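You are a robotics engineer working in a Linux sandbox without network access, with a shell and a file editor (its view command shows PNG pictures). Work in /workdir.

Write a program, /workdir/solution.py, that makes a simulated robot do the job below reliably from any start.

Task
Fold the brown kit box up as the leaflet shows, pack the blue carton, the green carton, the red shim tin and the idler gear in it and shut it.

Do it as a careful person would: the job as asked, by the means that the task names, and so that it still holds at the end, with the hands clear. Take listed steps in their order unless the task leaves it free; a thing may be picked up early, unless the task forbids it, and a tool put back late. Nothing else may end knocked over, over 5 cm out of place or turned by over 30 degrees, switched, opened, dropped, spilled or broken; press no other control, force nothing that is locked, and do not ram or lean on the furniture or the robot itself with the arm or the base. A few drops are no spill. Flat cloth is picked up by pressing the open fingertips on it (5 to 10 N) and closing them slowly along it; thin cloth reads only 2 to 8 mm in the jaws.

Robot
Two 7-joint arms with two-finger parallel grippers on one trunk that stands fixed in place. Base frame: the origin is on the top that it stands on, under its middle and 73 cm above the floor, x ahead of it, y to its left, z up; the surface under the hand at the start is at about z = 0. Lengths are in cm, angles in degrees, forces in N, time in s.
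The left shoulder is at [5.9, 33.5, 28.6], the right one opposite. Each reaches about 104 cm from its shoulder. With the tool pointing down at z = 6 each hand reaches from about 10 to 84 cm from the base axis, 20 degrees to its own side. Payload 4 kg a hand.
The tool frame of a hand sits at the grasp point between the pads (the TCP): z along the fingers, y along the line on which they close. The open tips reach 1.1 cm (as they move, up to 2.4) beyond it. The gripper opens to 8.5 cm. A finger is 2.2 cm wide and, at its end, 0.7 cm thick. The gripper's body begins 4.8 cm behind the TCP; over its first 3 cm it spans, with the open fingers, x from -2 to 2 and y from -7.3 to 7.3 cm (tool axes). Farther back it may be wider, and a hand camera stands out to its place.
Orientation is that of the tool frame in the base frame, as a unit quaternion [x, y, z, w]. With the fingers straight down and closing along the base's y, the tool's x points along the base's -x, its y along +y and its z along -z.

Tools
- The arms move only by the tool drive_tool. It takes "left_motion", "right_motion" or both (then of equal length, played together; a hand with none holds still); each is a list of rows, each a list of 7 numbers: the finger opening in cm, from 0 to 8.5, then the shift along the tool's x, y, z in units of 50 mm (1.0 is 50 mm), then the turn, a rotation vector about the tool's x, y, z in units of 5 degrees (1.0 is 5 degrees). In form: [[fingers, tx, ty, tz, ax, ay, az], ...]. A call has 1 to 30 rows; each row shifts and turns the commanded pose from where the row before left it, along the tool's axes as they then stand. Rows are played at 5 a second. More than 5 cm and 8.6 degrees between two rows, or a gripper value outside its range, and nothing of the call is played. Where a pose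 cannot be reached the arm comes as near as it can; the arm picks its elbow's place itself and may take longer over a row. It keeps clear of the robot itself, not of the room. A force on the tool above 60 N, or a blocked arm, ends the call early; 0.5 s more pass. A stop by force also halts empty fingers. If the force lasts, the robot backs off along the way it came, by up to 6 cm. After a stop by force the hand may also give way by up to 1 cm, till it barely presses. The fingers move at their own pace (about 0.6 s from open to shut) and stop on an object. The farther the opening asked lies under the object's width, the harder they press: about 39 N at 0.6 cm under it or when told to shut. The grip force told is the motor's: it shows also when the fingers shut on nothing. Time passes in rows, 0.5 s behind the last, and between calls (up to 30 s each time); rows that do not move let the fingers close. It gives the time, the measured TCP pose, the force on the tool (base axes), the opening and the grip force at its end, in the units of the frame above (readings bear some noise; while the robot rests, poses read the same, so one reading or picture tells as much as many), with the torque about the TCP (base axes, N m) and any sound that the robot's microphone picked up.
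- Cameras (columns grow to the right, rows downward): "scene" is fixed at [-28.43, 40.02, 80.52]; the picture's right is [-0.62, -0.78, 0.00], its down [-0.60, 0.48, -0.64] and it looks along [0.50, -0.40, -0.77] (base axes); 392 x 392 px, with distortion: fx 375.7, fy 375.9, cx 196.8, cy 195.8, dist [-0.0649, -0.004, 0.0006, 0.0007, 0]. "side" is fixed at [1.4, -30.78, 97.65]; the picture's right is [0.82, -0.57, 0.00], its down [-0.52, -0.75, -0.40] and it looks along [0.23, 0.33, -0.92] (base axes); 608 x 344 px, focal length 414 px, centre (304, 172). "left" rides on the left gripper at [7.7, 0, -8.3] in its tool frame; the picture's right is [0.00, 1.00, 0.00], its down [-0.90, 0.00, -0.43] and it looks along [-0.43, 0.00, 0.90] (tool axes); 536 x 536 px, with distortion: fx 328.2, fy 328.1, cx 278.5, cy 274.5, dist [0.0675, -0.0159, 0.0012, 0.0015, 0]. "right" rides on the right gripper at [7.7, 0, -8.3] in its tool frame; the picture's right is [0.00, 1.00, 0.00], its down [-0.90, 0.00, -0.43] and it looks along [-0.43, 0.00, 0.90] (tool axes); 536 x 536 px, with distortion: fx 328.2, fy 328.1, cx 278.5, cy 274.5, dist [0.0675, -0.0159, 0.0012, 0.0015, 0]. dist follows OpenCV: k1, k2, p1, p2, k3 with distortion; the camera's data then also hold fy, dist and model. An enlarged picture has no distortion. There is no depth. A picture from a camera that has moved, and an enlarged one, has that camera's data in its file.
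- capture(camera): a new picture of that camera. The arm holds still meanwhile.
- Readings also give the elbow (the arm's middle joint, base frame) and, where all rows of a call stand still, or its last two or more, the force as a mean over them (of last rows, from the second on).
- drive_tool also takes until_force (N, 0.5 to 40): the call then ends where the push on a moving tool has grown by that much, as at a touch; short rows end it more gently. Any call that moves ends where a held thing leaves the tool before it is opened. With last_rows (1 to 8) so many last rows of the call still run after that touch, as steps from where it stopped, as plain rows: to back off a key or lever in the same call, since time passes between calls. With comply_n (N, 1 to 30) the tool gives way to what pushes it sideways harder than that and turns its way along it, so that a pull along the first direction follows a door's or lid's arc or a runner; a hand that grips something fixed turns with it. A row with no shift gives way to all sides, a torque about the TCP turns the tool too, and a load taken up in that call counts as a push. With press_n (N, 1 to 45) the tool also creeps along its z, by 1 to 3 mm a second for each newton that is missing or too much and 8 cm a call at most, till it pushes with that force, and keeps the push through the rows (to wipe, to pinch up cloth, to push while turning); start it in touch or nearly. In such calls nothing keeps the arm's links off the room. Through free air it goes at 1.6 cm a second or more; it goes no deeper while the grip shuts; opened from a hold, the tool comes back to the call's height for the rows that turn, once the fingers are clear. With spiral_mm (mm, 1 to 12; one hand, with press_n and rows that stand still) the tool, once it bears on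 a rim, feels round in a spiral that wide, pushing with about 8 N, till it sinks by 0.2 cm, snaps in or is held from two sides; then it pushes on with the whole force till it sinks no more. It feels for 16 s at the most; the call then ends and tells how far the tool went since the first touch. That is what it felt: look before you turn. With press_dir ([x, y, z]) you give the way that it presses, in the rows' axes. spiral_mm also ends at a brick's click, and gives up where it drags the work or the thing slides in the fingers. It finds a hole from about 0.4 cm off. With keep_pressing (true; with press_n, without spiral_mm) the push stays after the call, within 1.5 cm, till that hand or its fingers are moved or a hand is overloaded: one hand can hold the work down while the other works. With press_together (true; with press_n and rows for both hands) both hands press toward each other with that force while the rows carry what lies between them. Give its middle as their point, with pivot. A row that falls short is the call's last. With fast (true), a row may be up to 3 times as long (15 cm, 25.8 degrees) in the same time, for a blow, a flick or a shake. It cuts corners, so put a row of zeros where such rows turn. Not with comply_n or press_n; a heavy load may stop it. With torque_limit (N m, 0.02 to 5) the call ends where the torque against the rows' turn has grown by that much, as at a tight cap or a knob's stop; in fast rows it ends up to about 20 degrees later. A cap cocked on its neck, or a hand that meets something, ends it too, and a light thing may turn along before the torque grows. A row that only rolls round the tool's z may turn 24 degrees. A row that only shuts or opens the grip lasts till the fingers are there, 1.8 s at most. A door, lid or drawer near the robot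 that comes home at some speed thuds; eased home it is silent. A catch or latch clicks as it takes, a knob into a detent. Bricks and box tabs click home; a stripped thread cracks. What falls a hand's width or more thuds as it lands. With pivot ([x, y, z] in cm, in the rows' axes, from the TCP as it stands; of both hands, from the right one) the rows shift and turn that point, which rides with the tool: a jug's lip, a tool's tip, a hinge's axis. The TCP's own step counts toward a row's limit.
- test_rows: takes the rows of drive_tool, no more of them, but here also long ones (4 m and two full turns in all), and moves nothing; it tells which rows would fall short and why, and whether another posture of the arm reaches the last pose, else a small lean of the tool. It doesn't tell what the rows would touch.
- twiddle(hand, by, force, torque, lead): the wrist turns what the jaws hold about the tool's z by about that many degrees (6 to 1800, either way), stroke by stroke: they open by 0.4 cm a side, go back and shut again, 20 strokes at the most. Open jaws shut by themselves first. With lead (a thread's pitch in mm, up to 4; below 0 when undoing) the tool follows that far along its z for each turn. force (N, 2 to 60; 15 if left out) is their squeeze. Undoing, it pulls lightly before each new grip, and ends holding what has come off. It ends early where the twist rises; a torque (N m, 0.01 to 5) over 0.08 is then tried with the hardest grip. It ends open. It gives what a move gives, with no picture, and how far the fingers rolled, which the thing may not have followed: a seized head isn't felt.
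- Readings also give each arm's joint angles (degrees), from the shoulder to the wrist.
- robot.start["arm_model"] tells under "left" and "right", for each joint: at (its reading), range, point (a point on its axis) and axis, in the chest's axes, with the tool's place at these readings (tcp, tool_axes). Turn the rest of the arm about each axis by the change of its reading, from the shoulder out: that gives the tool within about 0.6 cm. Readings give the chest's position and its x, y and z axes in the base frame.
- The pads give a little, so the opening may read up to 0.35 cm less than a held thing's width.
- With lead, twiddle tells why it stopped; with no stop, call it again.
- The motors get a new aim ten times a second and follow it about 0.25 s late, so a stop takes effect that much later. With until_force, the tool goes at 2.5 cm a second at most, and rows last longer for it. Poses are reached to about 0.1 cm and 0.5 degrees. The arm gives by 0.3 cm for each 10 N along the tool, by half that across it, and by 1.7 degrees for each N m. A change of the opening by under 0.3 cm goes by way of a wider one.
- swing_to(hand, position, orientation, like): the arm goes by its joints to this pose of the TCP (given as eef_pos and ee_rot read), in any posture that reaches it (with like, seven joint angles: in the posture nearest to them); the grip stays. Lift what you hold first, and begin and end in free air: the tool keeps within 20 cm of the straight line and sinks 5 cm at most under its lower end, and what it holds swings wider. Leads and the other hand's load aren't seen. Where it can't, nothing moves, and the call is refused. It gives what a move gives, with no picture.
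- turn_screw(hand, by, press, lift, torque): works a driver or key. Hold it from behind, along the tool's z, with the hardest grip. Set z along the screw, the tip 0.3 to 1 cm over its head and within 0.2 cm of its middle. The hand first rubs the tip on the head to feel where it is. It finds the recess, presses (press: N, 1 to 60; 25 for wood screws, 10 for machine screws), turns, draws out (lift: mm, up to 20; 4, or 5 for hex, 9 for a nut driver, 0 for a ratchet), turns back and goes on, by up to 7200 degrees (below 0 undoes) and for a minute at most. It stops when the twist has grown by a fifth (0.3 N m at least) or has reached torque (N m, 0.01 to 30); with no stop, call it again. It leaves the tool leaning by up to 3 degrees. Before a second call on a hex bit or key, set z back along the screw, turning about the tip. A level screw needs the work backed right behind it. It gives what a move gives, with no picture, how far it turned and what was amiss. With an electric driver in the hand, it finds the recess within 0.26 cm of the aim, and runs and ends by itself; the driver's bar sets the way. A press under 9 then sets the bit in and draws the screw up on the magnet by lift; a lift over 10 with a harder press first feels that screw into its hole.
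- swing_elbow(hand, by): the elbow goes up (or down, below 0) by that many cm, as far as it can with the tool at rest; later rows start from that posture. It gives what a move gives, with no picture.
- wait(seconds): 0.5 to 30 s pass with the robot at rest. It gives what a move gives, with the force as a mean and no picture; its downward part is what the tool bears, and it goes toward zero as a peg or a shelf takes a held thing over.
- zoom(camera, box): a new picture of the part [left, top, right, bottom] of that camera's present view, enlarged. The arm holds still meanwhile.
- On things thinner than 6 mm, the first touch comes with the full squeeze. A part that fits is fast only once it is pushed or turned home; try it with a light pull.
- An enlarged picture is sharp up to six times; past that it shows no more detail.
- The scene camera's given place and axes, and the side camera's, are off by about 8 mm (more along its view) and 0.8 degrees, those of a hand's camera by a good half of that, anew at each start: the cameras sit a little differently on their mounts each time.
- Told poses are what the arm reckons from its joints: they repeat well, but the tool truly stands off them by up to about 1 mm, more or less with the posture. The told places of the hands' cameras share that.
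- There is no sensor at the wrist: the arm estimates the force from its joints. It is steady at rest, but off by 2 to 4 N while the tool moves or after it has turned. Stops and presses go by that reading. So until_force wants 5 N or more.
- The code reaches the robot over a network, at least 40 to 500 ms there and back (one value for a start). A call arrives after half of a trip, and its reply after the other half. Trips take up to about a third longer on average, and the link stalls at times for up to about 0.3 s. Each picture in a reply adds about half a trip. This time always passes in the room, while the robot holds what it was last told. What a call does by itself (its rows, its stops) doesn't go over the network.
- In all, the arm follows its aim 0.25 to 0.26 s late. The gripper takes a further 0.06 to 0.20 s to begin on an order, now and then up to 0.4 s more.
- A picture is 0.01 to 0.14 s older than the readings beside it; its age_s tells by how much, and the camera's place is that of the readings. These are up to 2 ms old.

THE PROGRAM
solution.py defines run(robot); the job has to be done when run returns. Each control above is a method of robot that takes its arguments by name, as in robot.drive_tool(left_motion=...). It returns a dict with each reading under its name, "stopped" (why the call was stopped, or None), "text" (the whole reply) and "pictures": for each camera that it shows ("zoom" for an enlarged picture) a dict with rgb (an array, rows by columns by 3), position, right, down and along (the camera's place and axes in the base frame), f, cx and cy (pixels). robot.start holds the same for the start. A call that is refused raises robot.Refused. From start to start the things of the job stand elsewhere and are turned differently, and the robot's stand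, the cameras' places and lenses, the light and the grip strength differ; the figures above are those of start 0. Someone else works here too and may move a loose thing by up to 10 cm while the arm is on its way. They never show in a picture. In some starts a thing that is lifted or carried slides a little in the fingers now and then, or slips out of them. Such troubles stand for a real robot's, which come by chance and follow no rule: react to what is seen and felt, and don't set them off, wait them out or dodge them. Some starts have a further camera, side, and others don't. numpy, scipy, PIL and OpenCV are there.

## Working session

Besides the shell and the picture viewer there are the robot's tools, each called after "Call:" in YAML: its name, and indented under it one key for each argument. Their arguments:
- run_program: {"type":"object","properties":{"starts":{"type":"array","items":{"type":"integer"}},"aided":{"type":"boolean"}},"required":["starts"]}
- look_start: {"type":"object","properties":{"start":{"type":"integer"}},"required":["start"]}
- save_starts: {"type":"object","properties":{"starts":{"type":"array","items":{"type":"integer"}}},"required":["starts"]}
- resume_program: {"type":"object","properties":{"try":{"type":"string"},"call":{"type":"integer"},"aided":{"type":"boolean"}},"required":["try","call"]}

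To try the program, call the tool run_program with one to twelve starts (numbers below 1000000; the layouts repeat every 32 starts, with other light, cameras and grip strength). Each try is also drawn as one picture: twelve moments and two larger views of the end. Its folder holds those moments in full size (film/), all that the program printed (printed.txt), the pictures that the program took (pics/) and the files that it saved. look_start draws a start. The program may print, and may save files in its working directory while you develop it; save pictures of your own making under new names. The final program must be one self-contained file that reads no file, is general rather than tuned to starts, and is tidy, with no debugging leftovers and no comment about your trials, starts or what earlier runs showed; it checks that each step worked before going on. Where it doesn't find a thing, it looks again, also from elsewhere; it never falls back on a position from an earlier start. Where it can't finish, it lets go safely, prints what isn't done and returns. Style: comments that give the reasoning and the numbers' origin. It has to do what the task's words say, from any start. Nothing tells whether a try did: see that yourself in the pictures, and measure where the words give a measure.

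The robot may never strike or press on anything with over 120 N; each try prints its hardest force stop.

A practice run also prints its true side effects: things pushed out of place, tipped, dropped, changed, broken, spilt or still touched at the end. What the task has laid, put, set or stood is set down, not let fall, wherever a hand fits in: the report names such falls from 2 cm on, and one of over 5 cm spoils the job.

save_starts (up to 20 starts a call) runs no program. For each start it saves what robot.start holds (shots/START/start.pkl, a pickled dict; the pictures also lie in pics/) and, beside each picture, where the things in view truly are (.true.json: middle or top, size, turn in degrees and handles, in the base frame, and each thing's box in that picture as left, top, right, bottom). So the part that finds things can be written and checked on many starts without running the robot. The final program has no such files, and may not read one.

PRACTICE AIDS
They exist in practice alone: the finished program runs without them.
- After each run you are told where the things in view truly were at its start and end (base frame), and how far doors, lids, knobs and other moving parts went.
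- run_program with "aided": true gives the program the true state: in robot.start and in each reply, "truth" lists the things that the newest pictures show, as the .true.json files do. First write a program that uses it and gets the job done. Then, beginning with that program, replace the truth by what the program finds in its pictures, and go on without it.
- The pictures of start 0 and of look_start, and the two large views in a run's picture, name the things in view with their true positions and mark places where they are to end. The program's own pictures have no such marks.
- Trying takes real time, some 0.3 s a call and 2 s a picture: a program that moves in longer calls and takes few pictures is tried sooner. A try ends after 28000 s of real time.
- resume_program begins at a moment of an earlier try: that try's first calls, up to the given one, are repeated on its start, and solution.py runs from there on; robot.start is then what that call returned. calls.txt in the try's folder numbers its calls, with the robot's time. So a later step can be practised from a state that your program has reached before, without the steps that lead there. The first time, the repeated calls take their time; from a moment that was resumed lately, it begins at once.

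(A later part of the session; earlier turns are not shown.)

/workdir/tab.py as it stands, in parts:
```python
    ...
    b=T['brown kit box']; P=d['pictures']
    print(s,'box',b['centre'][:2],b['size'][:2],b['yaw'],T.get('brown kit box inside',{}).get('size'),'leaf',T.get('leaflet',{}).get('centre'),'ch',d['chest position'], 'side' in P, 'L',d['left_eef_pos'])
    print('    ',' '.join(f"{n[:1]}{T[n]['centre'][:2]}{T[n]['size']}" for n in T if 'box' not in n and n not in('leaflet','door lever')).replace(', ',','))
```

```bash
cd /workdir && python3 - <<'E'
import cv2,numpy as np,pickle,json
ims=[cv2.imread(f'shots/{s}/pics/000_scene.png') for s in range(6)]
print([i.shape for i in ims])
ims=[cv2.resize(i,(600,600)) for i in ims]
cv2.imwrite('v/scenes.png',np.vstack([np.hstack(ims[i:i+3]) for i in range(0,6,3)]))
for s in range(12):
    P=pickle.load(open(f'shots/{s}/start.pkl','rb'))['pictures']
    print(s,P['scene']['position'],P['scene']['f'],P['side']['position'],P['side']['f'],P['left']['f'],P['left']['rgb'].shape)
for t in json.load(open('shots/1/pics/000_side.true.json'))['things']: 
    t.pop('box',0);print(t)
E
```

```text
[(392, 392, 3), (392, 392, 3), (392, 392, 3), (392, 392, 3), (392, 392, 3), (392, 392, 3)]
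0 [-28.43  40.02  80.52] 375.7 [  1.4  -30.78  97.65] 413.5 328.2 (536, 536, 3)
1 [59.66 57.38 61.98] 309.5 [ 34.91  -7.34 101.99] 387.2 328.2 (536, 536, 3)
2 [ 79.03 -70.89  95.45] 465.4 [ 31.36  10.66 103.03] 425.7 328.2 (536, 536, 3)
3 [-18.15 -61.82 110.96] 487.5 [-1.54  4.54 98.28] 365.9 328.2 (536, 536, 3)
4 [ 79.84 -78.55  93.18] 470.8 [ 49.42  15.35 102.04] 298.7 328.2 (536, 536, 3)
5 [ 46.57 -52.95  81.11] 391.5 [ 57.06  15.66 129.44] 472.6 328.2 (536, 536, 3)
6 [ 53.64 -40.95  81.54] 376.1 [ 35.01  17.48 103.05] 370.5 328.2 (536, 536, 3)
7 [ 42.18 -51.99  83.31] 412.1 [33.73 10.93 99.99] 407.8 328.2 (536, 536, 3)
8 [ 54.02 -60.93  61.84] 410.8 [48.1  24.74 96.71] 450.9 328.2 (536, 536, 3)
9 [ 92.04 -63.31  91.51] 487.5 [ 33.11   4.83 102.72] 352.5 328.2 (536, 536, 3)
10 [ 57.4  -58.38  71.03] 422.9 [ 36.66  -8.77 101.89] 381.8 328.2 (536, 536, 3)
11 [52.64 59.6  61.92] 435.3 [33.51 -1.87 99.83] 359.9 328.2 (536, 536, 3)
{'name': 'brown kit box', 'centre': [23.2, 0.2, 0.2], 'size': [18.3, 13.8, 0.3], 'yaw': 83.0, 'tilt': 0, 'foot_top_z': [0.0, 0.3]}
{'name': 'blue carton', 'centre': [32.2, -21.8, 1.0], 'size': [5.0, 5.0, 2.0], 'yaw': -76.0, 'tilt': 0, 'foot_top_z': [0.0, 2.0]}
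{'name': 'brown kit box inside', 'top': [23.1, 0.3, 0.3], 'size': [15.6, 10.1], 'yaw': 83.0}
{'name': 'green carton', 'centre': [21.0, -35.4, 0.9], 'size': [5.2, 4.4, 1.8], 'yaw': 38.0, 'tilt': 0, 'foot_top_z': [0.0, 1.8]}
{'name': 'red shim tin', 'centre': [32.6, 23.2, 0.9], 'size': [4.8, 4.8, 1.8], 'yaw': -24.0, 'tilt': 0, 'foot_top_z': [0.0, 1.8]}
{'name': 'idler gear', 'centre': [24.2, 24.5, 0.9], 'size': [4.1, 4.1, 1.7], 'yaw': -17.0, 'tilt': 0, 'foot_top_z': [0.0, 1.7]}
{'name': 'brown kit box right front ear', 'centre': [33.8, 10.3, 0.2], 'handles': [[35.9, 9.6, 0.2]], 'moves': 'turns', 'axis': [-0.12, -0.99, 0.0], 'pivot': [31.2, 10.7, 0.2], 'now': -0.0, 'shut_open': [90.0, 0.0]}
{'name': 'brown kit box inner wall', 'centre': [37.1, -1.5, 0.2], 'handles': [[38.4, -1.6, 0.2]], 'moves': 'turns', 'axis': [-0.12, -0.99, 0.0], 'pivot': [35.0, -1.2, 0.2], 'now': 0.0, 'shut_open': [90.0, 0.0]}
{'name': 'brown kit box wall top', 'centre': [34.7, -1.2, 0.2], 'moves': 'turns', 'axis': [-0.12, -0.99, 0.0], 'pivot': [34.4, -1.1, 0.2], 'now': -0.0, 'shut_open': [90.0, 0.0]}
{'name': 'brown kit box front wall', 'centre': [32.2, -0.9, 0.2], 'moves': 'turns', 'axis': [-0.12, -0.99, 0.0], 'pivot': [30.1, -0.6, 0.2], 'now': -0.0, 'shut_open': [90.0, 0.0]}
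{'name': 'brown kit box right side', 'centre': [24.6, 11.5, 0.2], 'moves': 'turns', 'axis': [0.99, -0.12, 0.0], 'pivot': [24.4, 9.3, 0.2], 'now': 0.0, 'shut_open': [90.0, 0.0]}
{'name': 'brown kit box left front ear', 'centre': [31.1, -12.1, 0.2], 'handles': [[33.2, -11.5, 0.2]], 'moves': 'turns', 'axis': [-0.12, -0.99, 0.0], 'pivot': [28.4, -11.9, 0.2], 'now': -0.0, 'shut_open': [90.0, 0.0]}
{'name': 'brown kit box right back ear', 'centre': [15.7, 12.6, 0.2], 'handles': [[13.8, 12.4, 0.2]], 'moves': 'turns', 'axis': [0.12, 0.99, 0.0], 'pivot': [18.1, 12.3, 0.2], 'now': 0.0, 'shut_open': [90.0, 0.0]}
{'name': 'brown kit box left side', 'centre': [21.8, -11.0, 0.2], 'moves': 'turns', 'axis': [-0.99, 0.12, 0.0], 'pivot': [22.1, -8.8, 0.2], 'now': 0.0, 'shut_open': [90.0, 0.0]}
{'name': 'brown kit box back wall', 'centre': [14.2, 1.4, 0.2], 'moves': 'turns', 'axis': [0.12, 0.99, 0.0], 'pivot': [16.4, 1.1, 0.2], 'now': -0.0, 'shut_open': [90.0, 0.0]}
{'name': 'brown kit box right lid wing', 'centre': [6.7, 12.7, 0.2], 'handles': [[5.9, 13.9, 0.2]], 'moves': 'turns', 'axis': [0.99, -0.12, 0.0], 'pivot': [6.8, 11.1, 0.2], 'now': 0.0, 'shut_open': [90.0, 0.0]}
```

View /workdir/v/scenes.png

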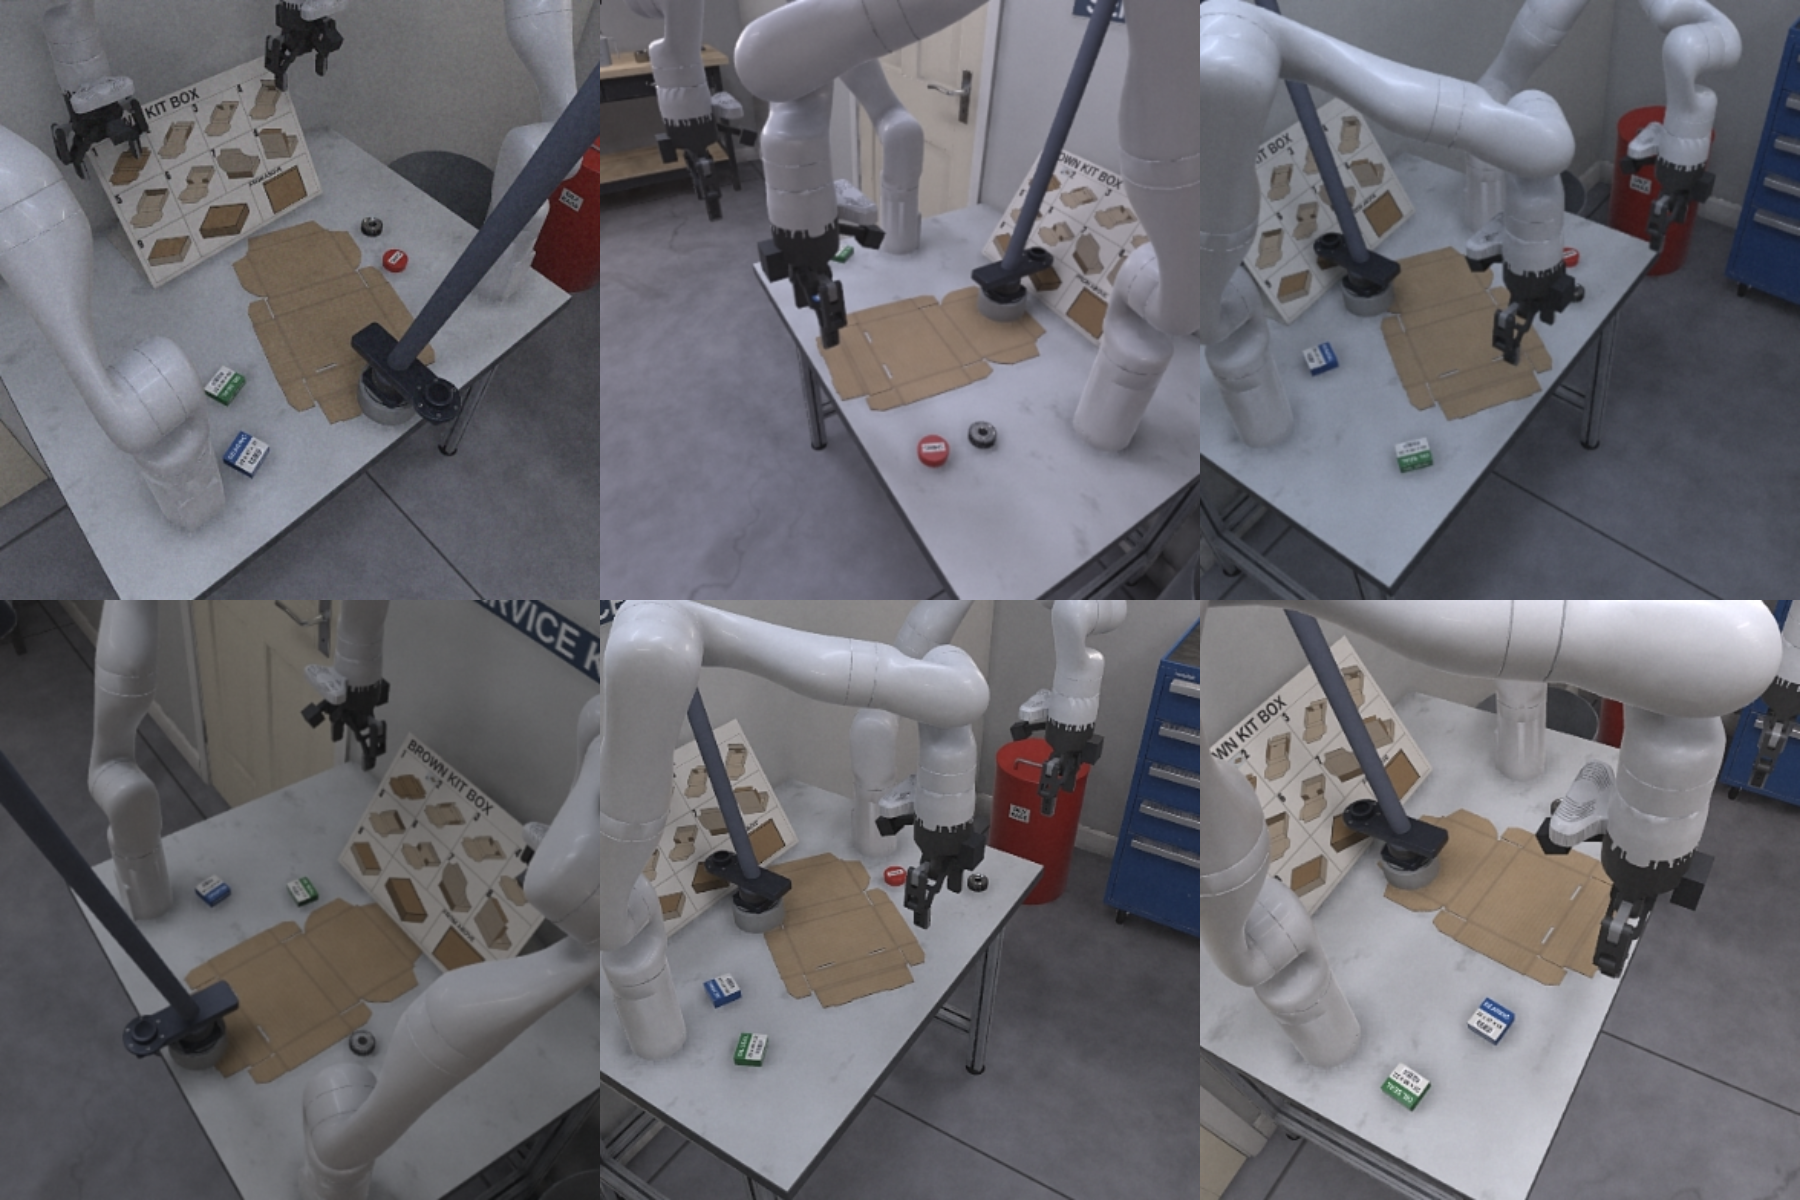

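```bash
cd /workdir && cat > solution.py <<'E'
import numpy as np, pickle
def run(robot):
    print(robot.start.get('truth'))
    r=robot.zoom(camera='side',box=[215,0,400,120])
    print(r['text'])
    for b in ([215,15,310,75],[300,15,400,75],[215,50,310,120],[300,50,400,120],[250,110,380,280]):
        r=robot.zoom(camera='side',box=b)
    r=robot.zoom(camera='scene',box=[70,230,170,330])
    print([m for m in dir(robot) if not m.startswith('_')])
E
```

```text
(no output)
```

Call:
run_program:
  starts: [3]
  aided: true

```text
start 3: the program ran to its end; ended at 1 s after 7 calls; force stops 0; side effects: none; picture: runs/004_start3/film.png
truly, at the start (base frame, cm): brown kit box middle [16.4, 1.2, 0.2], turned -88.0 degrees; blue carton middle [17.6, 28.1, 1.0], turned -168.0 degrees; brown kit box inside top [16.6, 1.2, 0.3], turned -88.0 degrees; green carton middle [32.5, 18.8, 0.9], turned -95.0 degrees; red shim tin middle [17.3, -27.6, 0.9], turned -1.0 degrees; idler gear middle [23.3, -14.8, 0.9], turned -122.0 degrees; leaflet middle [53.4, 1.8, 13.3], turned -88.0 degrees; brown kit box left lid wing middle [33.9, 12.3, 0.2], turned to 0.0 degrees (shut 90.0, open 0.0); brown kit box right lid wing middle [34.7, -8.3, 0.2], turned to 0.0 degrees (shut 90.0, open 0.0); brown kit box lid flap middle [42.1, 2.3, 0.2], turned to -0.0 degrees (shut 90.0, open 0.0); brown kit box left back ear middle [25.0, 12.9, 0.2], turned to 0.0 degrees (shut 90.0, open 0.0); brown kit box lid middle [34.0, 1.9, 0.2], turned to 0.0 degrees (shut 90.0, open 0.0); brown kit box right back ear middle [25.9, -9.7, 0.2], turned to 0.0 degrees (shut 90.0, open 0.0); brown kit box back wall middle [25.5, 1.6, 0.2], turned to 0.0 degrees (shut 90.0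, open 0.0); brown kit box left side middle [16.0, 12.5, 0.2], turned to 0.0 degrees (shut 90.0, open 0.0)
truly, at the end (base frame, cm): brown kit box middle [16.4, 1.2, 0.2], turned -88.0 degrees; blue carton middle [17.6, 28.1, 1.0], turned -168.0 degrees; brown kit box inside top [16.6, 1.2, 0.3], turned -88.0 degrees; green carton middle [32.5, 18.8, 0.9], turned -95.0 degrees; red shim tin middle [17.3, -27.6, 0.9], turned -1.0 degrees; idler gear middle [23.3, -14.8, 0.9], turned -122.0 degrees; leaflet middle [53.4, 1.8, 13.3], turned -88.0 degrees; brown kit box left lid wing middle [33.9, 12.3, 0.2], turned to 0.0 degrees (shut 90.0, open 0.0); brown kit box right lid wing middle [34.7, -8.3, 0.2], turned to 0.0 degrees (shut 90.0, open 0.0); brown kit box lid flap middle [42.1, 2.3, 0.2], turned to -0.0 degrees (shut 90.0, open 0.0); brown kit box left back ear middle [25.0, 12.9, 0.2], turned to 0.0 degrees (shut 90.0, open 0.0); brown kit box lid middle [34.0, 1.9, 0.2], turned to 0.0 degrees (shut 90.0, open 0.0); brown kit box right back ear middle [25.9, -9.7, 0.2], turned to 0.0 degrees (shut 90.0, open 0.0); brown kit box back wall middle [25.5, 1.6, 0.2], turned to 0.0 degrees (shut 90.0, open 0.0); brown kit box left side middle [16.0, 12.5, 0.2], turned to 0.0 degrees (shut 90.0, open 0.0)
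truly, parts that move: brown kit box left lid wing turns from 90 (shut) to 0 (open) degrees: 0 at the start, 0 to 0 on the way, 0 at the end; brown kit box right lid wing turns from 90 (shut) to 0 (open) degrees: 0 at the start, 0 to 0 on the way, 0 at the end; brown kit box lid flap turns from 90 (shut) to 0 (open) degrees: -0 at the start, -0 to -0 on the way, -0 at the end; brown kit box left back ear turns from 90 (shut) to 0 (open) degrees: 0 at the start, 0 to 0 on the way, 0 at the end; brown kit box lid turns from 90 (shut) to 0 (open) degrees: 0 at the start, 0 to 0 on the way, 0 at the end; brown kit box right back ear turns from 90 (shut) to 0 (open) degrees: 0 at the start, 0 to 0 on the way, 0 at the end; brown kit box back wall turns from 90 (shut) to 0 (open) degrees: 0 at the start, 0 to 0 on the way, 0 at the end; brown kit box left side turns from 90 (shut) to 0 (open) degrees: 0 at the start, 0 to 0 on the way, 0 at the end
ntre': [16.4, 1.2, 0.2], 'size': [18.3, 13.8, 0.3], 'yaw': -88.0, 'tilt': 0, 'foot_top_z': [0.0, 0.3]}, {'name': 'blue carton', 'centre': [17.6, 28.1, 1.0], 'size': [5.0, 5.0, 2.0], 'yaw': -168.0, 'tilt': 0, 'foot_top_z': [0.0, 2.0]}, {'name': 'brown kit box inside', 'top': [16.6, 1.2, 0.3], 'size': [15.6, 10.1], 'yaw': -88.0}, {'name': 'green carton', 'centre': [32.5, 18.8, 0.9], 'size': [5.2, 4.4, 1.8], 'yaw': -95.0, 'tilt': 0, 'foot_top_z': [0.0, 1.8]}, {'name': 'red shim tin', 'centre': [17.3, -27.6, 0.9], 'size': [4.8, 4.8, 1.8], 'yaw': -1.0, 'tilt': 0, 'foot_top_z': [0.0, 1.8]}, {'name': 'idler gear', 'centre': [23.3, -14.8, 0.9], 'size': [4.1, 4.1, 1.7], 'yaw': -122.0, 'tilt': 0, 'foot_top_z': [0.0, 1.7]}, {'name': 'leaflet', 'centre': [53.4, 1.8, 13.3], 'size': [42.0, 19.3, 26.5], 'yaw': -88.0, 'tilt': 0, 'foot_top_z': [0.0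, 26.5]}, {'name': 'brown kit box left lid wing', 'centre': [33.9, 12.3, 0.2], 'handles': [[34.8, 13.4, 0.2]], 'moves': 'turns', 'axis': [1.0, 0.04, 0.0], 'pivot': [33.7, 10.6, 0.2], 'now': 0.0, 'shut_open': [90.0, 0.0]}, {'name': 'brown kit box right lid wing', 'centre': [34.7, -8.3, 0.2], 'handles': [[35.7, -9.4, 0.2]], 'moves': 'turns', 'axis': [-1.0, -0.04, 0.0], 'pivot': [34.4, -6.8, 0.2], 'now': 0.0, 'shut_open': [90.0, 0.0]}, {'name': 'brown kit box lid flap', 'centre': [42.1, 2.3, 0.2], 'handles': [[43.1, 2.3, 0.2]], 'moves': 'turns', 'axis': [0.04, -1.0, 0.0], 'pivot': [40.4, 2.2, 0.2], 'now': -0.0, 'shut_open': [90.0, 0.0]}, {'name': 'brown kit box left back ear', 'centre': [25.0, 12.9, 0.2], 'handles': [[26.8, 12.1, 0.2]], 'moves': 'turns', 'axis': [0.04, -1.0, 0.0], 'pivot': [22.5, 12.9, 0.2], 'now': 0.0, 'shut_open': [90.0, 0.0]}, {'name': 'brown kit box lid', 'centre': [34.0, 1.9, 0.2], 'moves': 'turns', 'axis': [0.04, -1.0, 0.0], 'pivot': [27.6, 1.7, 0.2], 'now': 0.0, 'shut_open': [90.0, 0.0]}, {'name': 'brown kit box right back ear', 'centre': [25.9, -9.7, 0.2], 'handles': [[27.7, -9.2, 0.2]], 'moves': 'turns', 'axis': [0.04, -1.0, 0.0], 'pivot': [23.4, -9.9, 0.2], 'now': 0.0, 'shut_open': [90.0, 0.0]}, {'name': 'brown kit box back wall', 'centre': [25.5, 1.6, 0.2], 'moves': 'turns', 'axis': [0.04, -1.0, 0.0], 'pivot': [23.3, 1.5, 0.2], 'now': 0.0, 'shut_open': [90.0, 0.0]}, {'name': 'brown kit box left side', 'centre': [16.0, 12.5, 0.2], 'moves': 'turns', 'axis': [1.0, 0.04, 0.0], 'pivot': [16.0, 10.4, 0.2], 'now': 0.0, 'shut_open': [90.0, 0.0]}]
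2.87 times; it has an f, cx and cy of its own
['Refused', 'start']
```

```bash
cd /workdir && ls runs/004_start3 runs/004_start3/*/ && python3 - <<'E'
import cv2,glob,numpy as np
fs=sorted(glob.glob('runs/004_start3/pics/*zoom*.png'))
for f in fs: print(f,cv2.imread(f).shape)
E
cat runs/004_start3/calls.txt
```

```text
runs/004_start3:
calls.txt
film
film.png
pics
printed.txt
solution.py

runs/004_start3/film/:
00_0s.png
01_0s.png
02_0s.png
03_0s.png
04_0s.png
05_0s.png
06_1s.png
07_1s.png
08_1s.png
09_1s.png
10_1s.png
11_1s.png

runs/004_start3/pics/:
000_left.json
000_left.png
000_right.json
000_right.png
000_scene.json
000_scene.png
000_side.json
000_side.png
001_zoom.json
001_zoom.png
002_zoom.json
002_zoom.png
003_zoom.json
003_zoom.png
004_zoom.json
004_zoom.png
005_zoom.json
005_zoom.png
006_zoom.json
006_zoom.png
007_zoom.json
007_zoom.png
runs/004_start3/pics/001_zoom.png (344, 608, 3)
runs/004_start3/pics/002_zoom.png (344, 608, 3)
runs/004_start3/pics/003_zoom.png (344, 608, 3)
runs/004_start3/pics/004_zoom.png (344, 608, 3)
runs/004_start3/pics/005_zoom.png (344, 608, 3)
runs/004_start3/pics/006_zoom.png (344, 608, 3)
runs/004_start3/pics/007_zoom.png (392, 392, 3)
1 0.1 s zoom
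2 0.2 s zoom
3 0.3 s zoom
4 0.5 s zoom
5 0.6 s zoom
6 0.8 s zoom
7 0.9 s zoom
```

```bash
cd /workdir && python3 - <<'E'
import cv2,glob,numpy as np
fs=sorted(glob.glob('runs/004_start3/pics/*zoom*.png'))
I=[cv2.resize(cv2.imread(f),(912,516),interpolation=cv2.INTER_CUBIC) for f in fs]
cv2.imwrite('v/a.png',np.vstack([np.hstack(I[1:3]),np.hstack(I[3:5]),np.hstack(I[5:7])]))
E
```

```text
(no output)
```

View /workdir/v/a.png

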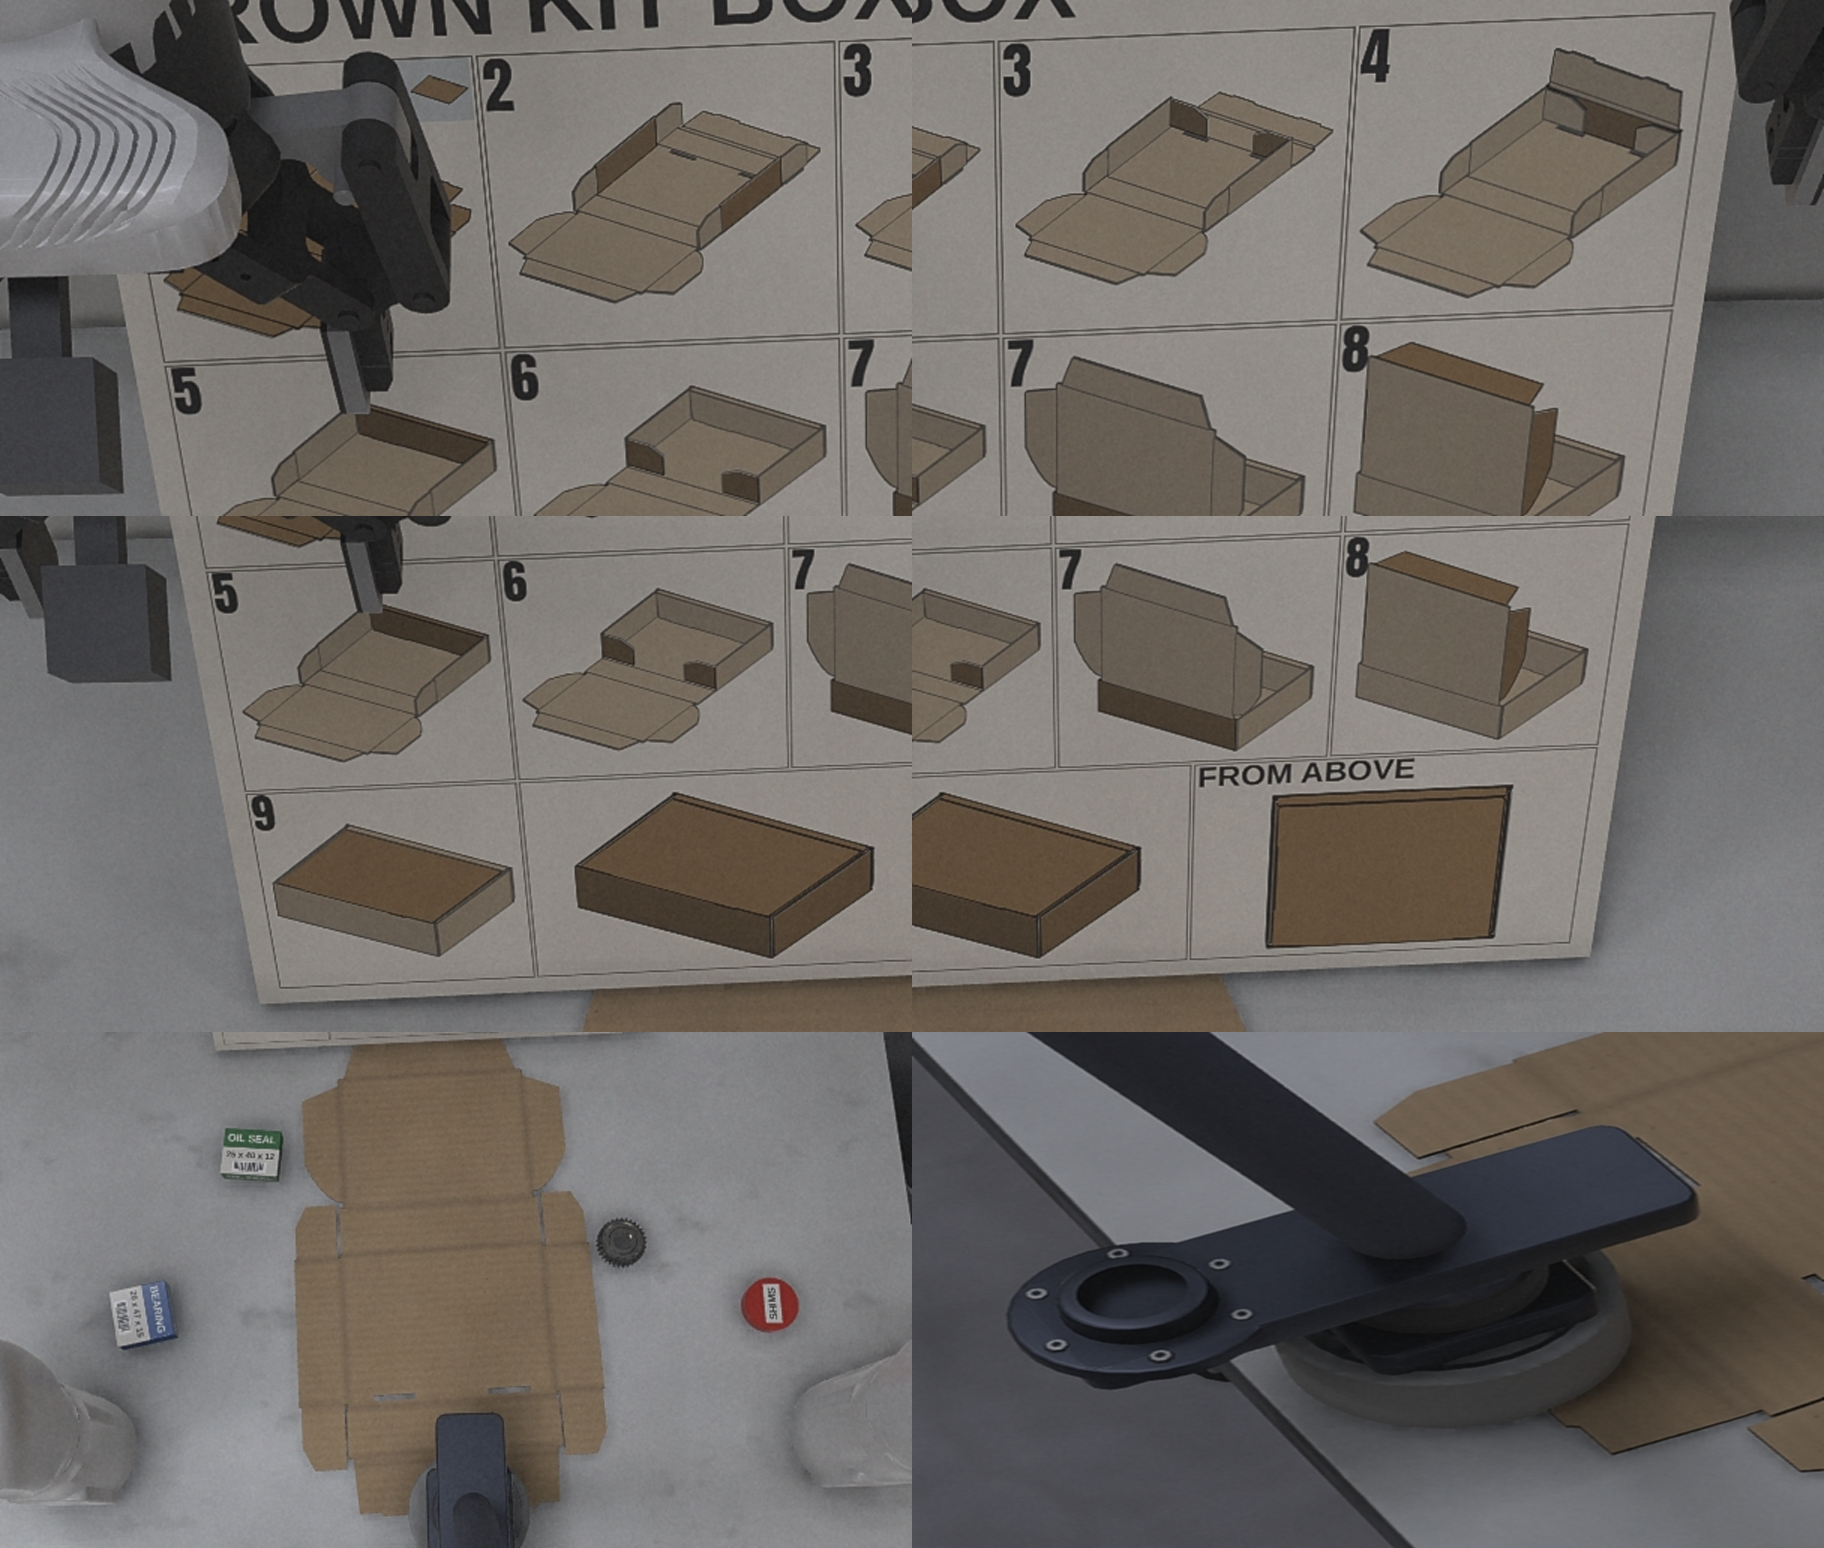

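```bash
cd /workdir && mkdir -p dev && cat > dev/lib0.py <<'E'
import numpy as np, pickle, time
from scipy.spatial.transform import Rotation as Rot
A=np.array
def rv(axis,deg):
    a=A(axis,float); return Rot.from_rotvec(a/np.linalg.norm(a)*np.radians(deg)).as_matrix()
DOWN=np.diag([-1.,1.,-1.])
def f(v,n=2): return np.round(A(v,float),n).tolist()
class Bot:
    def __init__(s,robot):
        s.r=robot; s.last=robot.start; s.T={}; s.gap={h:min(8.5,robot.start[h+'_finger_gap']) for h in('left','right')}
        s.cmd={h:s.pose(h) for h in('left','right')}; s.take(robot.start)
    def take(s,r):
        if 'left_eef_pos' in r: s.last=r
        s.fresh=[]
        for t in r.get('truth') or []:
            n=t['name'].replace('brown kit box','').strip() or 'box'; s.T[n]=t; s.fresh.append(n)
        return r
    def pose(s,h): return A(s.last[h+'_eef_pos']),Rot.from_quat(s.last[h+'_ee_rot']).as_matrix()
    def force(s,h): return A(s.last[h+'_ft_force'])
    def go(s,left=None,right=None,step=4.5,turn=8,hold=0,**kw):
        """waypoints (p,R,gap) per hand"""
        W={h:w for h,w in(('left',left),('right',right)) if w}
        n=max(len(w) for w in W.values()); rows={h:[] for h in W}
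        cur={h:(*s.cmd[h],s.gap[h]) for h in W}
        for i in range(n):
            k=1; tg={}
            for h,w in W.items():
                p,R,g=w[min(i,len(w)-1)]; p0,R0,g0=cur[h]
                p=p0 if p is None else A(p,float); R=R0 if R is None else R; g=g0 if g is None else g
                w_=Rot.from_matrix(R0.T@R).as_rotvec(); tg[h]=(p,R,g,w_)
                k=max(k,int(np.ceil(np.linalg.norm(p-p0)/step-1e-6)),int(np.ceil(np.degrees(np.linalg.norm(w_))/turn-1e-6)))
            for h in W:
                p0,R0,g0=cur[h]; p,R,g,w_=tg[h]
                for j in range(k):
                    Rj=R0@Rot.from_rotvec(w_*j/k).as_matrix()
                    rows[h].append([float(g0+(g-g0)*(j+1)/k),*(Rj.T@(p-p0)/k/5).tolist(),*(np.degrees(w_)/k/5).tolist()])
                cur[h]=(p,R,g)
        for h in W: rows[h]+=[[float(cur[h][2]),0,0,0,0,0,0]]*hold
        N=len(next(iter(rows.values())))
        for a in range(0,N,30):
            r=s.take(s.r.drive_tool(**{h+'_motion':rows[h][a:a+30] for h in W},**kw))
            if r['stopped']:
                print('  STOP',r['stopped'])
                for h in W: s.cmd[h]=s.pose(h); s.gap[h]=rows[h][min(a+29,N-1)][0]
                return r
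        for h in W:
            s.cmd[h]=cur[h][:2]; s.gap[h]=cur[h][2]
            if 'press_n' in kw or 'comply_n' in kw: s.cmd[h]=s.pose(h)
        return r
    def show(s,tag,hs=('left','right')):
        print(tag,'t',s.last['t'],*[f"{h[0]}: {f(s.pose(h)[0])} d{f(s.pose(h)[0]-s.cmd[h][0])} F{f(s.force(h),1)} g{s.last[h+'_finger_gap']}" for h in hs])
    def look(s,cam='side',box=None):
        r=s.take(s.r.zoom(camera=cam,box=box) if box else s.r.capture(camera=cam))
        b=s.T['box']
        print('   truth',b['centre'],b['yaw'],b.get('tilt'),{''.join(w[0] for w in n.split()) if n!='lid' else n:s.T[n]['now'] for n in s.fresh if 'now' in s.T[n]})
        return r
    def zoom_at(s,cam,p,w):
        c=s.r.start['pictures'][cam]; d=A(p)-c['position']; z=d@c['along']
        x=c['cx']+c['f']*(d@c['right'])/z; y=c['cy']+c['f']*(d@c['down'])/z; H,Wd=c['rgb'].shape[:2]
        hh=c['f']*w/2/z; hw=hh*Wd/H
        x=np.clip(x,hw,Wd-hw); y=np.clip(y,hh,H-hh)
        return s.look(cam,[int(x-hw),int(y-hh),int(x+hw),int(y+hh)])
E
cat > dev/e1.py <<'E'
def run(robot):
    b=Bot(robot)
    r=b.go(right=[([23.2,-2,10],DOWN,0)],left=[([30,20,20],DOWN,0)])
    print(r['text']); print(r.keys(), r['pictures'].keys(), [t['name'] for t in r.get('truth',[])])
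    b.show('above')
    r=b.go(right=[([23.2,-2,1.5],DOWN,0)],until_force=6,step=.5)
    print(r['text'])
    b.show('touch')
    b.go(right=[(None,None,0)],hold=3); b.show('hold')
    b.go(right=[(b.cmd['right'][0]-[0,0,.2],None,0)],hold=3); b.show('deeper')
    b.go(right=[(None,None,0)],hold=3); b.show('hold')
    b.go(left=[([30,18,20],DOWN,0)]); b.show('other')
    b.go(right=[(None,None,0)],hold=3); b.show('hold')
    b.zoom_at('scene',[23,-2,10],30)
    b.go(right=[(b.cmd['right'][0]+[5,0,0],None,0)],step=1); b.show('slide')
    b.look()
    b.go(right=[(b.cmd['right'][0]+[5,0,0],None,0)],step=1); b.show('slide')
    b.look()
    b.look('right')
E
cat dev/lib0.py dev/e1.py > solution.py; pip list 2>/dev/null | head -40
```

```text
(no output)
```

Call:
run_program:
  starts: [1]
  aided: true

```text
start 1: the program ran to its end; ended at 17 s after 13 calls; force stops 0; side effects: kit box is still touched; picture: runs/005_start1/film.png
truly, at the start (base frame, cm): brown kit box middle [23.2, 0.2, 0.2], turned 83.0 degrees; blue carton middle [32.2, -21.8, 1.0], turned -76.0 degrees; brown kit box inside top [23.1, 0.3, 0.3], turned 83.0 degrees; green carton middle [21.0, -35.4, 0.9], turned 38.0 degrees; red shim tin middle [32.6, 23.2, 0.9], turned -24.0 degrees; idler gear middle [24.2, 24.5, 0.9], turned -17.0 degrees; brown kit box right front ear middle [33.8, 10.3, 0.2], turned to -0.0 degrees (shut 90.0, open 0.0); brown kit box inner wall middle [37.1, -1.5, 0.2], turned to 0.0 degrees (shut 90.0, open 0.0); brown kit box wall top middle [34.7, -1.2, 0.2], turned to -0.0 degrees (shut 90.0, open 0.0); brown kit box front wall middle [32.2, -0.9, 0.2], turned to -0.0 degrees (shut 90.0, open 0.0); brown kit box right side middle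 [24.6, 11.5, 0.2], turned to 0.0 degrees (shut 90.0, open 0.0); brown kit box left front ear middle [31.1, -12.1, 0.2], turned to -0.0 degrees (shut 90.0, open 0.0); brown kit box right back ear middle [15.7, 12.6, 0.2], turned to 0.0 degrees (shut 90.0, open 0.0); brown kit box left side middle [21.8, -11.0, 0.2], turned to 0.0 degrees (shut 90.0, open 0.0); brown kit box back wall middle [14.2, 1.4, 0.2], turned to -0.0 degrees (shut 90.0, open 0.0); brown kit box right lid wing middle [6.7, 12.7, 0.2], turned to 0.0 degrees (shut 90.0, open 0.0)
truly, at the end (base frame, cm): brown kit box middle [28.6, 0.4, 0.2], turned 84.0 degrees; blue carton middle [32.2, -21.8, 1.0], turned -76.0 degrees; brown kit box inside top [28.5, 0.4, 0.3], turned 84.0 degrees; green carton middle [21.0, -35.4, 0.9], turned 38.0 degrees; red shim tin middle [32.6, 23.2, 0.9], turned -24.0 degrees; idler gear middle [24.2, 24.5, 0.9], turned -17.0 degrees; brown kit box front wall middle [37.7, -0.5, 0.2], turned to 0.1 degrees (shut 90.0, open 0.0); brown kit box wall top middle [40.1, -0.7, 0.2], turned to -0.0 degrees (shut 90.0, open 0.0); brown kit box inner wall middle [42.6, -1.0, 0.2], turned to -0.0 degrees (shut 90.0, open 0.0); brown kit box left front ear middle [36.7, -11.7, 0.2], turned to 0.0 degrees (shut 90.0, open 0.0); brown kit box left side middle [27.5, -10.8, 0.2], turned to 0.2 degrees (shut 90.0, open 0.0); brown kit box back wall middle [19.6, 1.3, 0.2], turned to -0.0 degrees (shut 90.0, open 0.0); brown kit box right front ear middle [39.0, 10.7, 0.2], turned to 0.0 degrees (shut 90.0, open 0.0); brown kit box right side middle [29.8, 11.7, 0.2], turned to 0.2 degrees (shut 90.0, open 0.0); brown kit box left back ear middle [18.5, -9.9, 0.2], turned to 0.2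 degrees (shut 90.0, open 0.0); brown kit box right back ear middle [20.8, 12.6, 0.2], turned to 0.2 degrees (shut 90.0, open 0.0)
truly, parts that move: brown kit box right front ear turns from 90 (shut) to 0 (open) degrees: -0 at the start, -0 to -0 on the way, 0 at the end; brown kit box inner wall turns from 90 (shut) to 0 (open) degrees: 0 at the start, 0 to 0 on the way, -0 at the end; brown kit box wall top turns from 90 (shut) to 0 (open) degrees: -0 at the start, -0 to -0 on the way, -0 at the end; brown kit box front wall turns from 90 (shut) to 0 (open) degrees: -0 at the start, -0 to 0.1 on the way, 0.1 at the end; brown kit box right side turns from 90 (shut) to 0 (open) degrees: 0 at the start, 0 to 0.2 on the way, 0.2 at the end; brown kit box left front ear turns from 90 (shut) to 0 (open) degrees: -0 at the start, -0 to -0 on the way, 0 at the end; brown kit box right back ear turns from 90 (shut) to 0 (open) degrees: 0 at the start, 0 to 0.2 on the way, 0.2 at the end; brown kit box left side turns from 90 (shut) to 0 (open) degrees: 0 at the start, 0 to 0.2 on the way, 0.2 at the end
les: [1.1, 5.2, -28.9, 124.1, 3.2, 51.4, 148.3]
left_elbow: [9.51, 33.61, 70.5]
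right_eef_pos: [23.14, -2.03, 2.69]
right_ee_rot: [0.0, 1.0, 0.001, 0.001]
right_ft_force: [-0.5, 0.2, 2.3]
right_moment: [-0.08, -0.09, 0.17]
right_finger_gap: 0.0
right_finger_force: 18.6
right_joint angles: [36.9, 40.7, -33.7, 123.2, 47.1, 29.6, 73.2]
right_elbow: [28.09, -17.2, 60.69]
right joints allow a turn about the tool's z of: [360.0, -120.0]
chest position: [-0.01, -0.01, 28.58]
chest axes: [[1.0, 0.0, 0.0], [0.0, 1.0, 0.0], [0.0, 0.0, 1.0]]
stopped in row 17 (right hand): the force on the tool changed by as much as was asked; the commanded pose now lies on the row's line, as far along as the tool got
touch t 6.5 l: [30.02, 20.02, 19.96] d[0.02, 0.02, -0.04] F[-0.4, -1.0, -0.4] g0.0 r: [23.14, -2.03, 2.69] d[0.0, 0.0, 0.0] F[-0.5, 0.2, 2.3] g0.0
hold t 7.9 l: [30.02, 20.02, 19.96] d[0.02, 0.02, -0.04] F[-0.4, -1.2, -0.5] g0.0 r: [23.15, -2.01, 2.69] d[0.01, 0.02, 0.0] F[-0.9, 0.3, 1.4] g0.0
deeper t 9.3 l: [30.02, 20.02, 19.97] d[0.02, 0.02, -0.03] F[-0.1, -0.8, -0.6] g0.0 r: [23.15, -2.01, 2.68] d[0.01, 0.02, 0.19] F[-1.7, -0.9, 6.2] g0.0
hold t 10.7 l: [30.02, 20.02, 19.97] d[0.02, 0.02, -0.03] F[-0.1, -0.4, -0.7] g0.0 r: [23.15, -2.01, 2.68] d[0.01, 0.02, 0.19] F[-1.8, -1.0, 6.1] g0.0
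other t 11.7 l: [29.99, 17.96, 19.96] d[-0.01, -0.04, -0.04] F[-0.1, 0.4, -1.6] g0.0 r: [23.15, -2.01, 2.68] d[0.01, 0.02, 0.19] F[-1.4, -0.8, 6.1] g0.0
hold t 13.1 l: [30.01, 17.98, 19.98] d[0.01, -0.02, -0.02] F[0.3, 0.1, -1.4] g0.0 r: [23.15, -2.01, 2.68] d[0.01, 0.02, 0.19] F[-1.3, -0.6, 6.0] g0.0
   truth [23.2, 0.2, 0.2] 83.0 0 {'ls': 0.0, 'fw': 0.0, 'bw': 0.0, 'wt': -0.0, 'lfe': -0.0, 'lbe': 0.0, 'rs': 0.0, 'iw': -0.0, 'rfe': -0.0, 'rbe': 0.0}
slide t 15.0 l: [30.0, 17.99, 19.98] d[0.0, -0.01, -0.02] F[0.8, 0.2, -1.2] g0.0 r: [28.09, -2.03, 2.7] d[-0.05, 0.0, 0.21] F[-3.6, 0.8, 7.2] g0.0
   truth [25.7, 0.4, 0.2] 83.0 0 {'fw': 0.1, 'wt': -0.0, 'ls': 0.1, 'lfe': 0.0, 'iw': -0.0, 'bw': 0.0, 'rs': 0.2, 'lbe': 0.2, 'rfe': 0.0, 'rbe': 0.2}
slide t 16.8 l: [30.0, 17.99, 19.98] d[0.0, -0.01, -0.02] F[0.9, 0.8, -1.1] g0.0 r: [33.07, -2.01, 2.67] d[-0.07, 0.02, 0.18] F[-2.4, 1.5, 7.6] g0.0
   truth [28.6, 0.4, 0.2] 84.0 0 {'fw': 0.1, 'wt': -0.0, 'iw': -0.0, 'lfe': 0.0, 'ls': 0.2, 'bw': -0.0, 'rfe': 0.0, 'rs': 0.2, 'lbe': 0.2, 'rbe': 0.2}
   truth [28.6, 0.4, 0.2] 84.0 0 {'fw': 0.1, 'wt': -0.0, 'iw': -0.0, 'lfe': 0.0, 'ls': 0.2, 'bw': 0.0, 'rfe': 0.0, 'rs': 0.2, 'lbe': 0.2, 'rbe': 0.2}
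```

```bash
cd /workdir && head -32 runs/005_start1/printed.txt | cut -c1-600 | tail -16; ls runs/005_start1/pics; python3 - <<'E'
import cv2,glob,numpy as np
d='runs/005_start1/'
print(cv2.imread(d+'film.png').shape,cv2.imread(sorted(glob.glob(d+'film/*'))[0]).shape)
E
```

```text
right_elbow: [26.01, -22.91, 64.22]
left joints allow a turn about the tool's z of: [30.0, -320.0]
right joints allow a turn about the tool's z of: [350.0, -130.0]
chest position: [-0.01, -0.01, 28.58]
chest axes: [[1.0, 0.0001, 0.0], [-0.0001, 1.0, 0.0], [0.0, 0.0, 1.0]]
dict_keys(['stopped', 'text', 't', 'left_eef_pos', 'left_ee_rot', 'left_ft_force', 'left_moment', 'left_finger_gap', 'left_finger_force', 'left_joint angles', 'left_elbow', 'right_eef_pos', 'right_ee_rot', 'right_ft_force', 'right_moment', 'right_finger_gap', 'right_finger_force', 'right_joint angles', 'right_elbow', "left joints allow a turn about the tool's z of", "right joints allow a turn about the tool's z of", 'chest position', 'chest axes', 'truth', 'pictures']) dict_keys([]) ['brown kit box', 'blue carton', 'brown kit box inside', 'green carton', 'red shim tin', 'idler gear', 'brown ki
above t 2.5 l: [29.99, 20.06, 19.98] d[-0.01, 0.06, -0.02] F[0.3, -0.5, -0.4] g0.0 r: [23.15, -2.0, 10.0] d[-0.05, 0.0, 0.0] F[-0.3, -0.9, 0.2] g0.0
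  STOP stopped in row 17 (right hand): the force on the tool changed by as much as was asked; the commanded pose now lies on the row's line, as far along as the tool got
t: 6.5
left_eef_pos: [30.02, 20.02, 19.96]
left_ee_rot: [0.001, 1.0, 0.0, 0.0]
left_ft_force: [-0.4, -1.0, -0.4]
left_moment: [0.29, -0.08, -0.07]
left_finger_gap: 0.0
left_finger_force: 22.2
left_joint angles: [1.1, 5.2, -28.9, 124.1, 3.2, 51.4, 148.3]
000_left.json
000_left.png
000_right.json
000_right.png
000_scene.json
000_scene.png
000_side.json
000_side.png
010_zoom.json
010_zoom.png
012_side.json
012_side.png
015_side.json
015_side.png
016_right.json
016_right.png
(1000, 1280, 3) (400, 640, 3)
```

View /workdir/runs/005_start1/film.png

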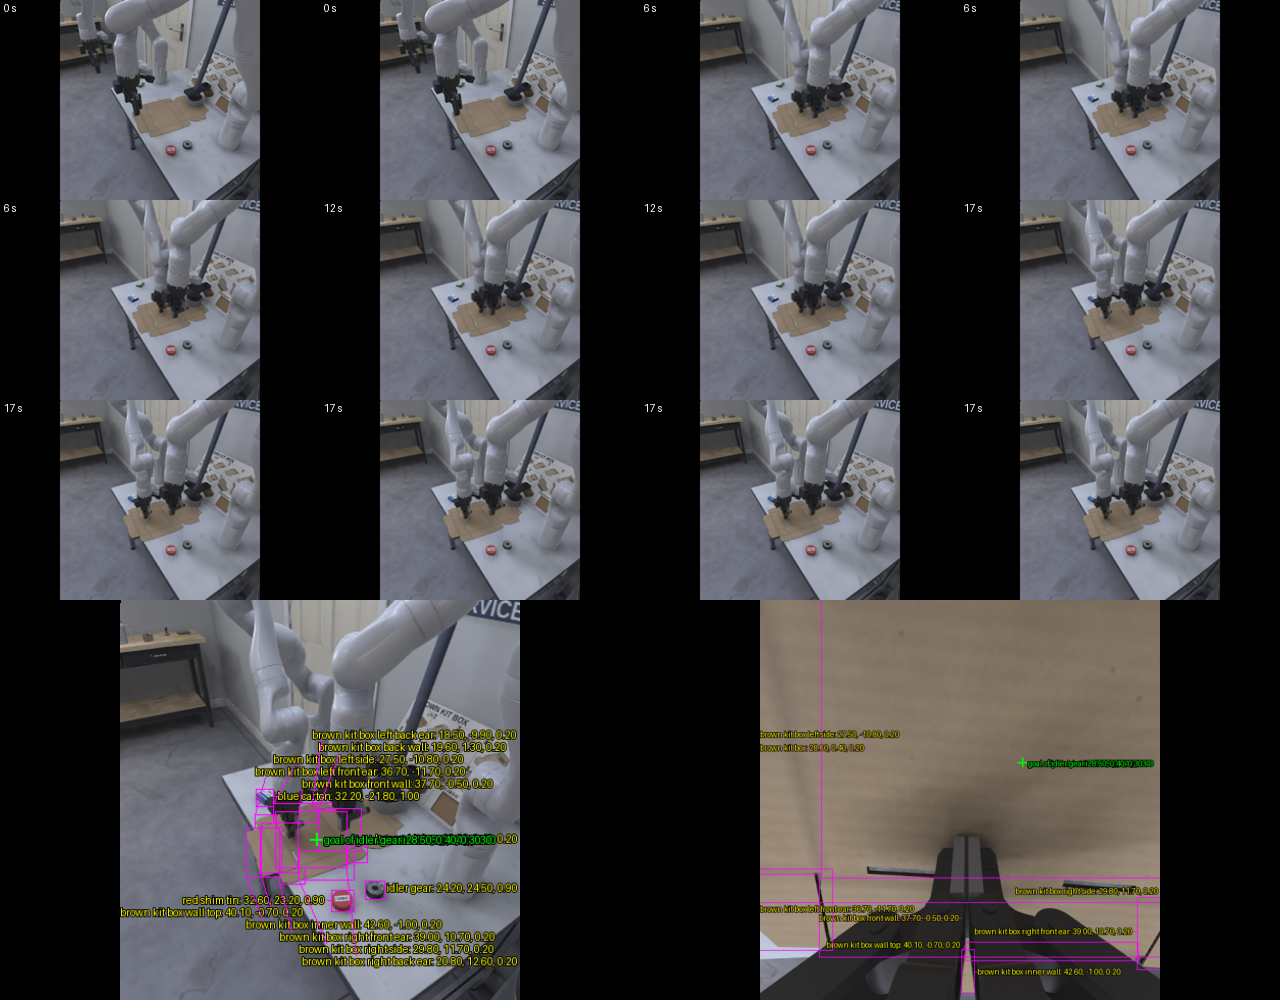

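```bash
cd /workdir && cat >> dev/lib0.py <<'E'
    def tr(s,tag=''):
        b=s.T['box']
        print('   ',tag,'box',b['centre'],b['yaw'],b.get('tilt'),' '.join(f"{''.join(w[0] for w in n.split()) if n!='lid' else n}={s.T[n]['now']}" for n in s.fresh if 'now' in s.T[n] and abs(s.T[n]['now'])>.5))
E
cat > dev/e2.py <<'E'
def run(robot):
    b=Bot(robot)
    R=DOWN@rv([0,1,0],25.5)
    b.go(left=[([30,0,22],R,8.5)],right=[([45,-30,25],DOWN,8.5)])
    b.look('left')
    for bx in ([0,0,268,268],[268,0,536,268],[0,200,268,468],[268,200,536,468]): b.look('left',bx)
    b.go(left=[([45,12,25],DOWN,8.5)])
    # left camera looks at right hand
    Rl=rv([1,0,0],-64.5)@rv([0,0,1],-90)@DOWN
    b.go(left=[([45,10,22],Rl,8.5)],right=[([45,-25,25],DOWN,8.5)]); b.show('look')
    for yaw,g in((0,8.5),(90,8.5),(90,4),(90,0)):
        b.go(right=[([45,-25,25],rv([0,0,1],yaw)@DOWN,g)],hold=4); b.show('y')
        b.look('left',[140,140,410,410])
    print(b.last['text'])
E
cat dev/lib0.py dev/e2.py > solution.py
```

```text
(no output)
```

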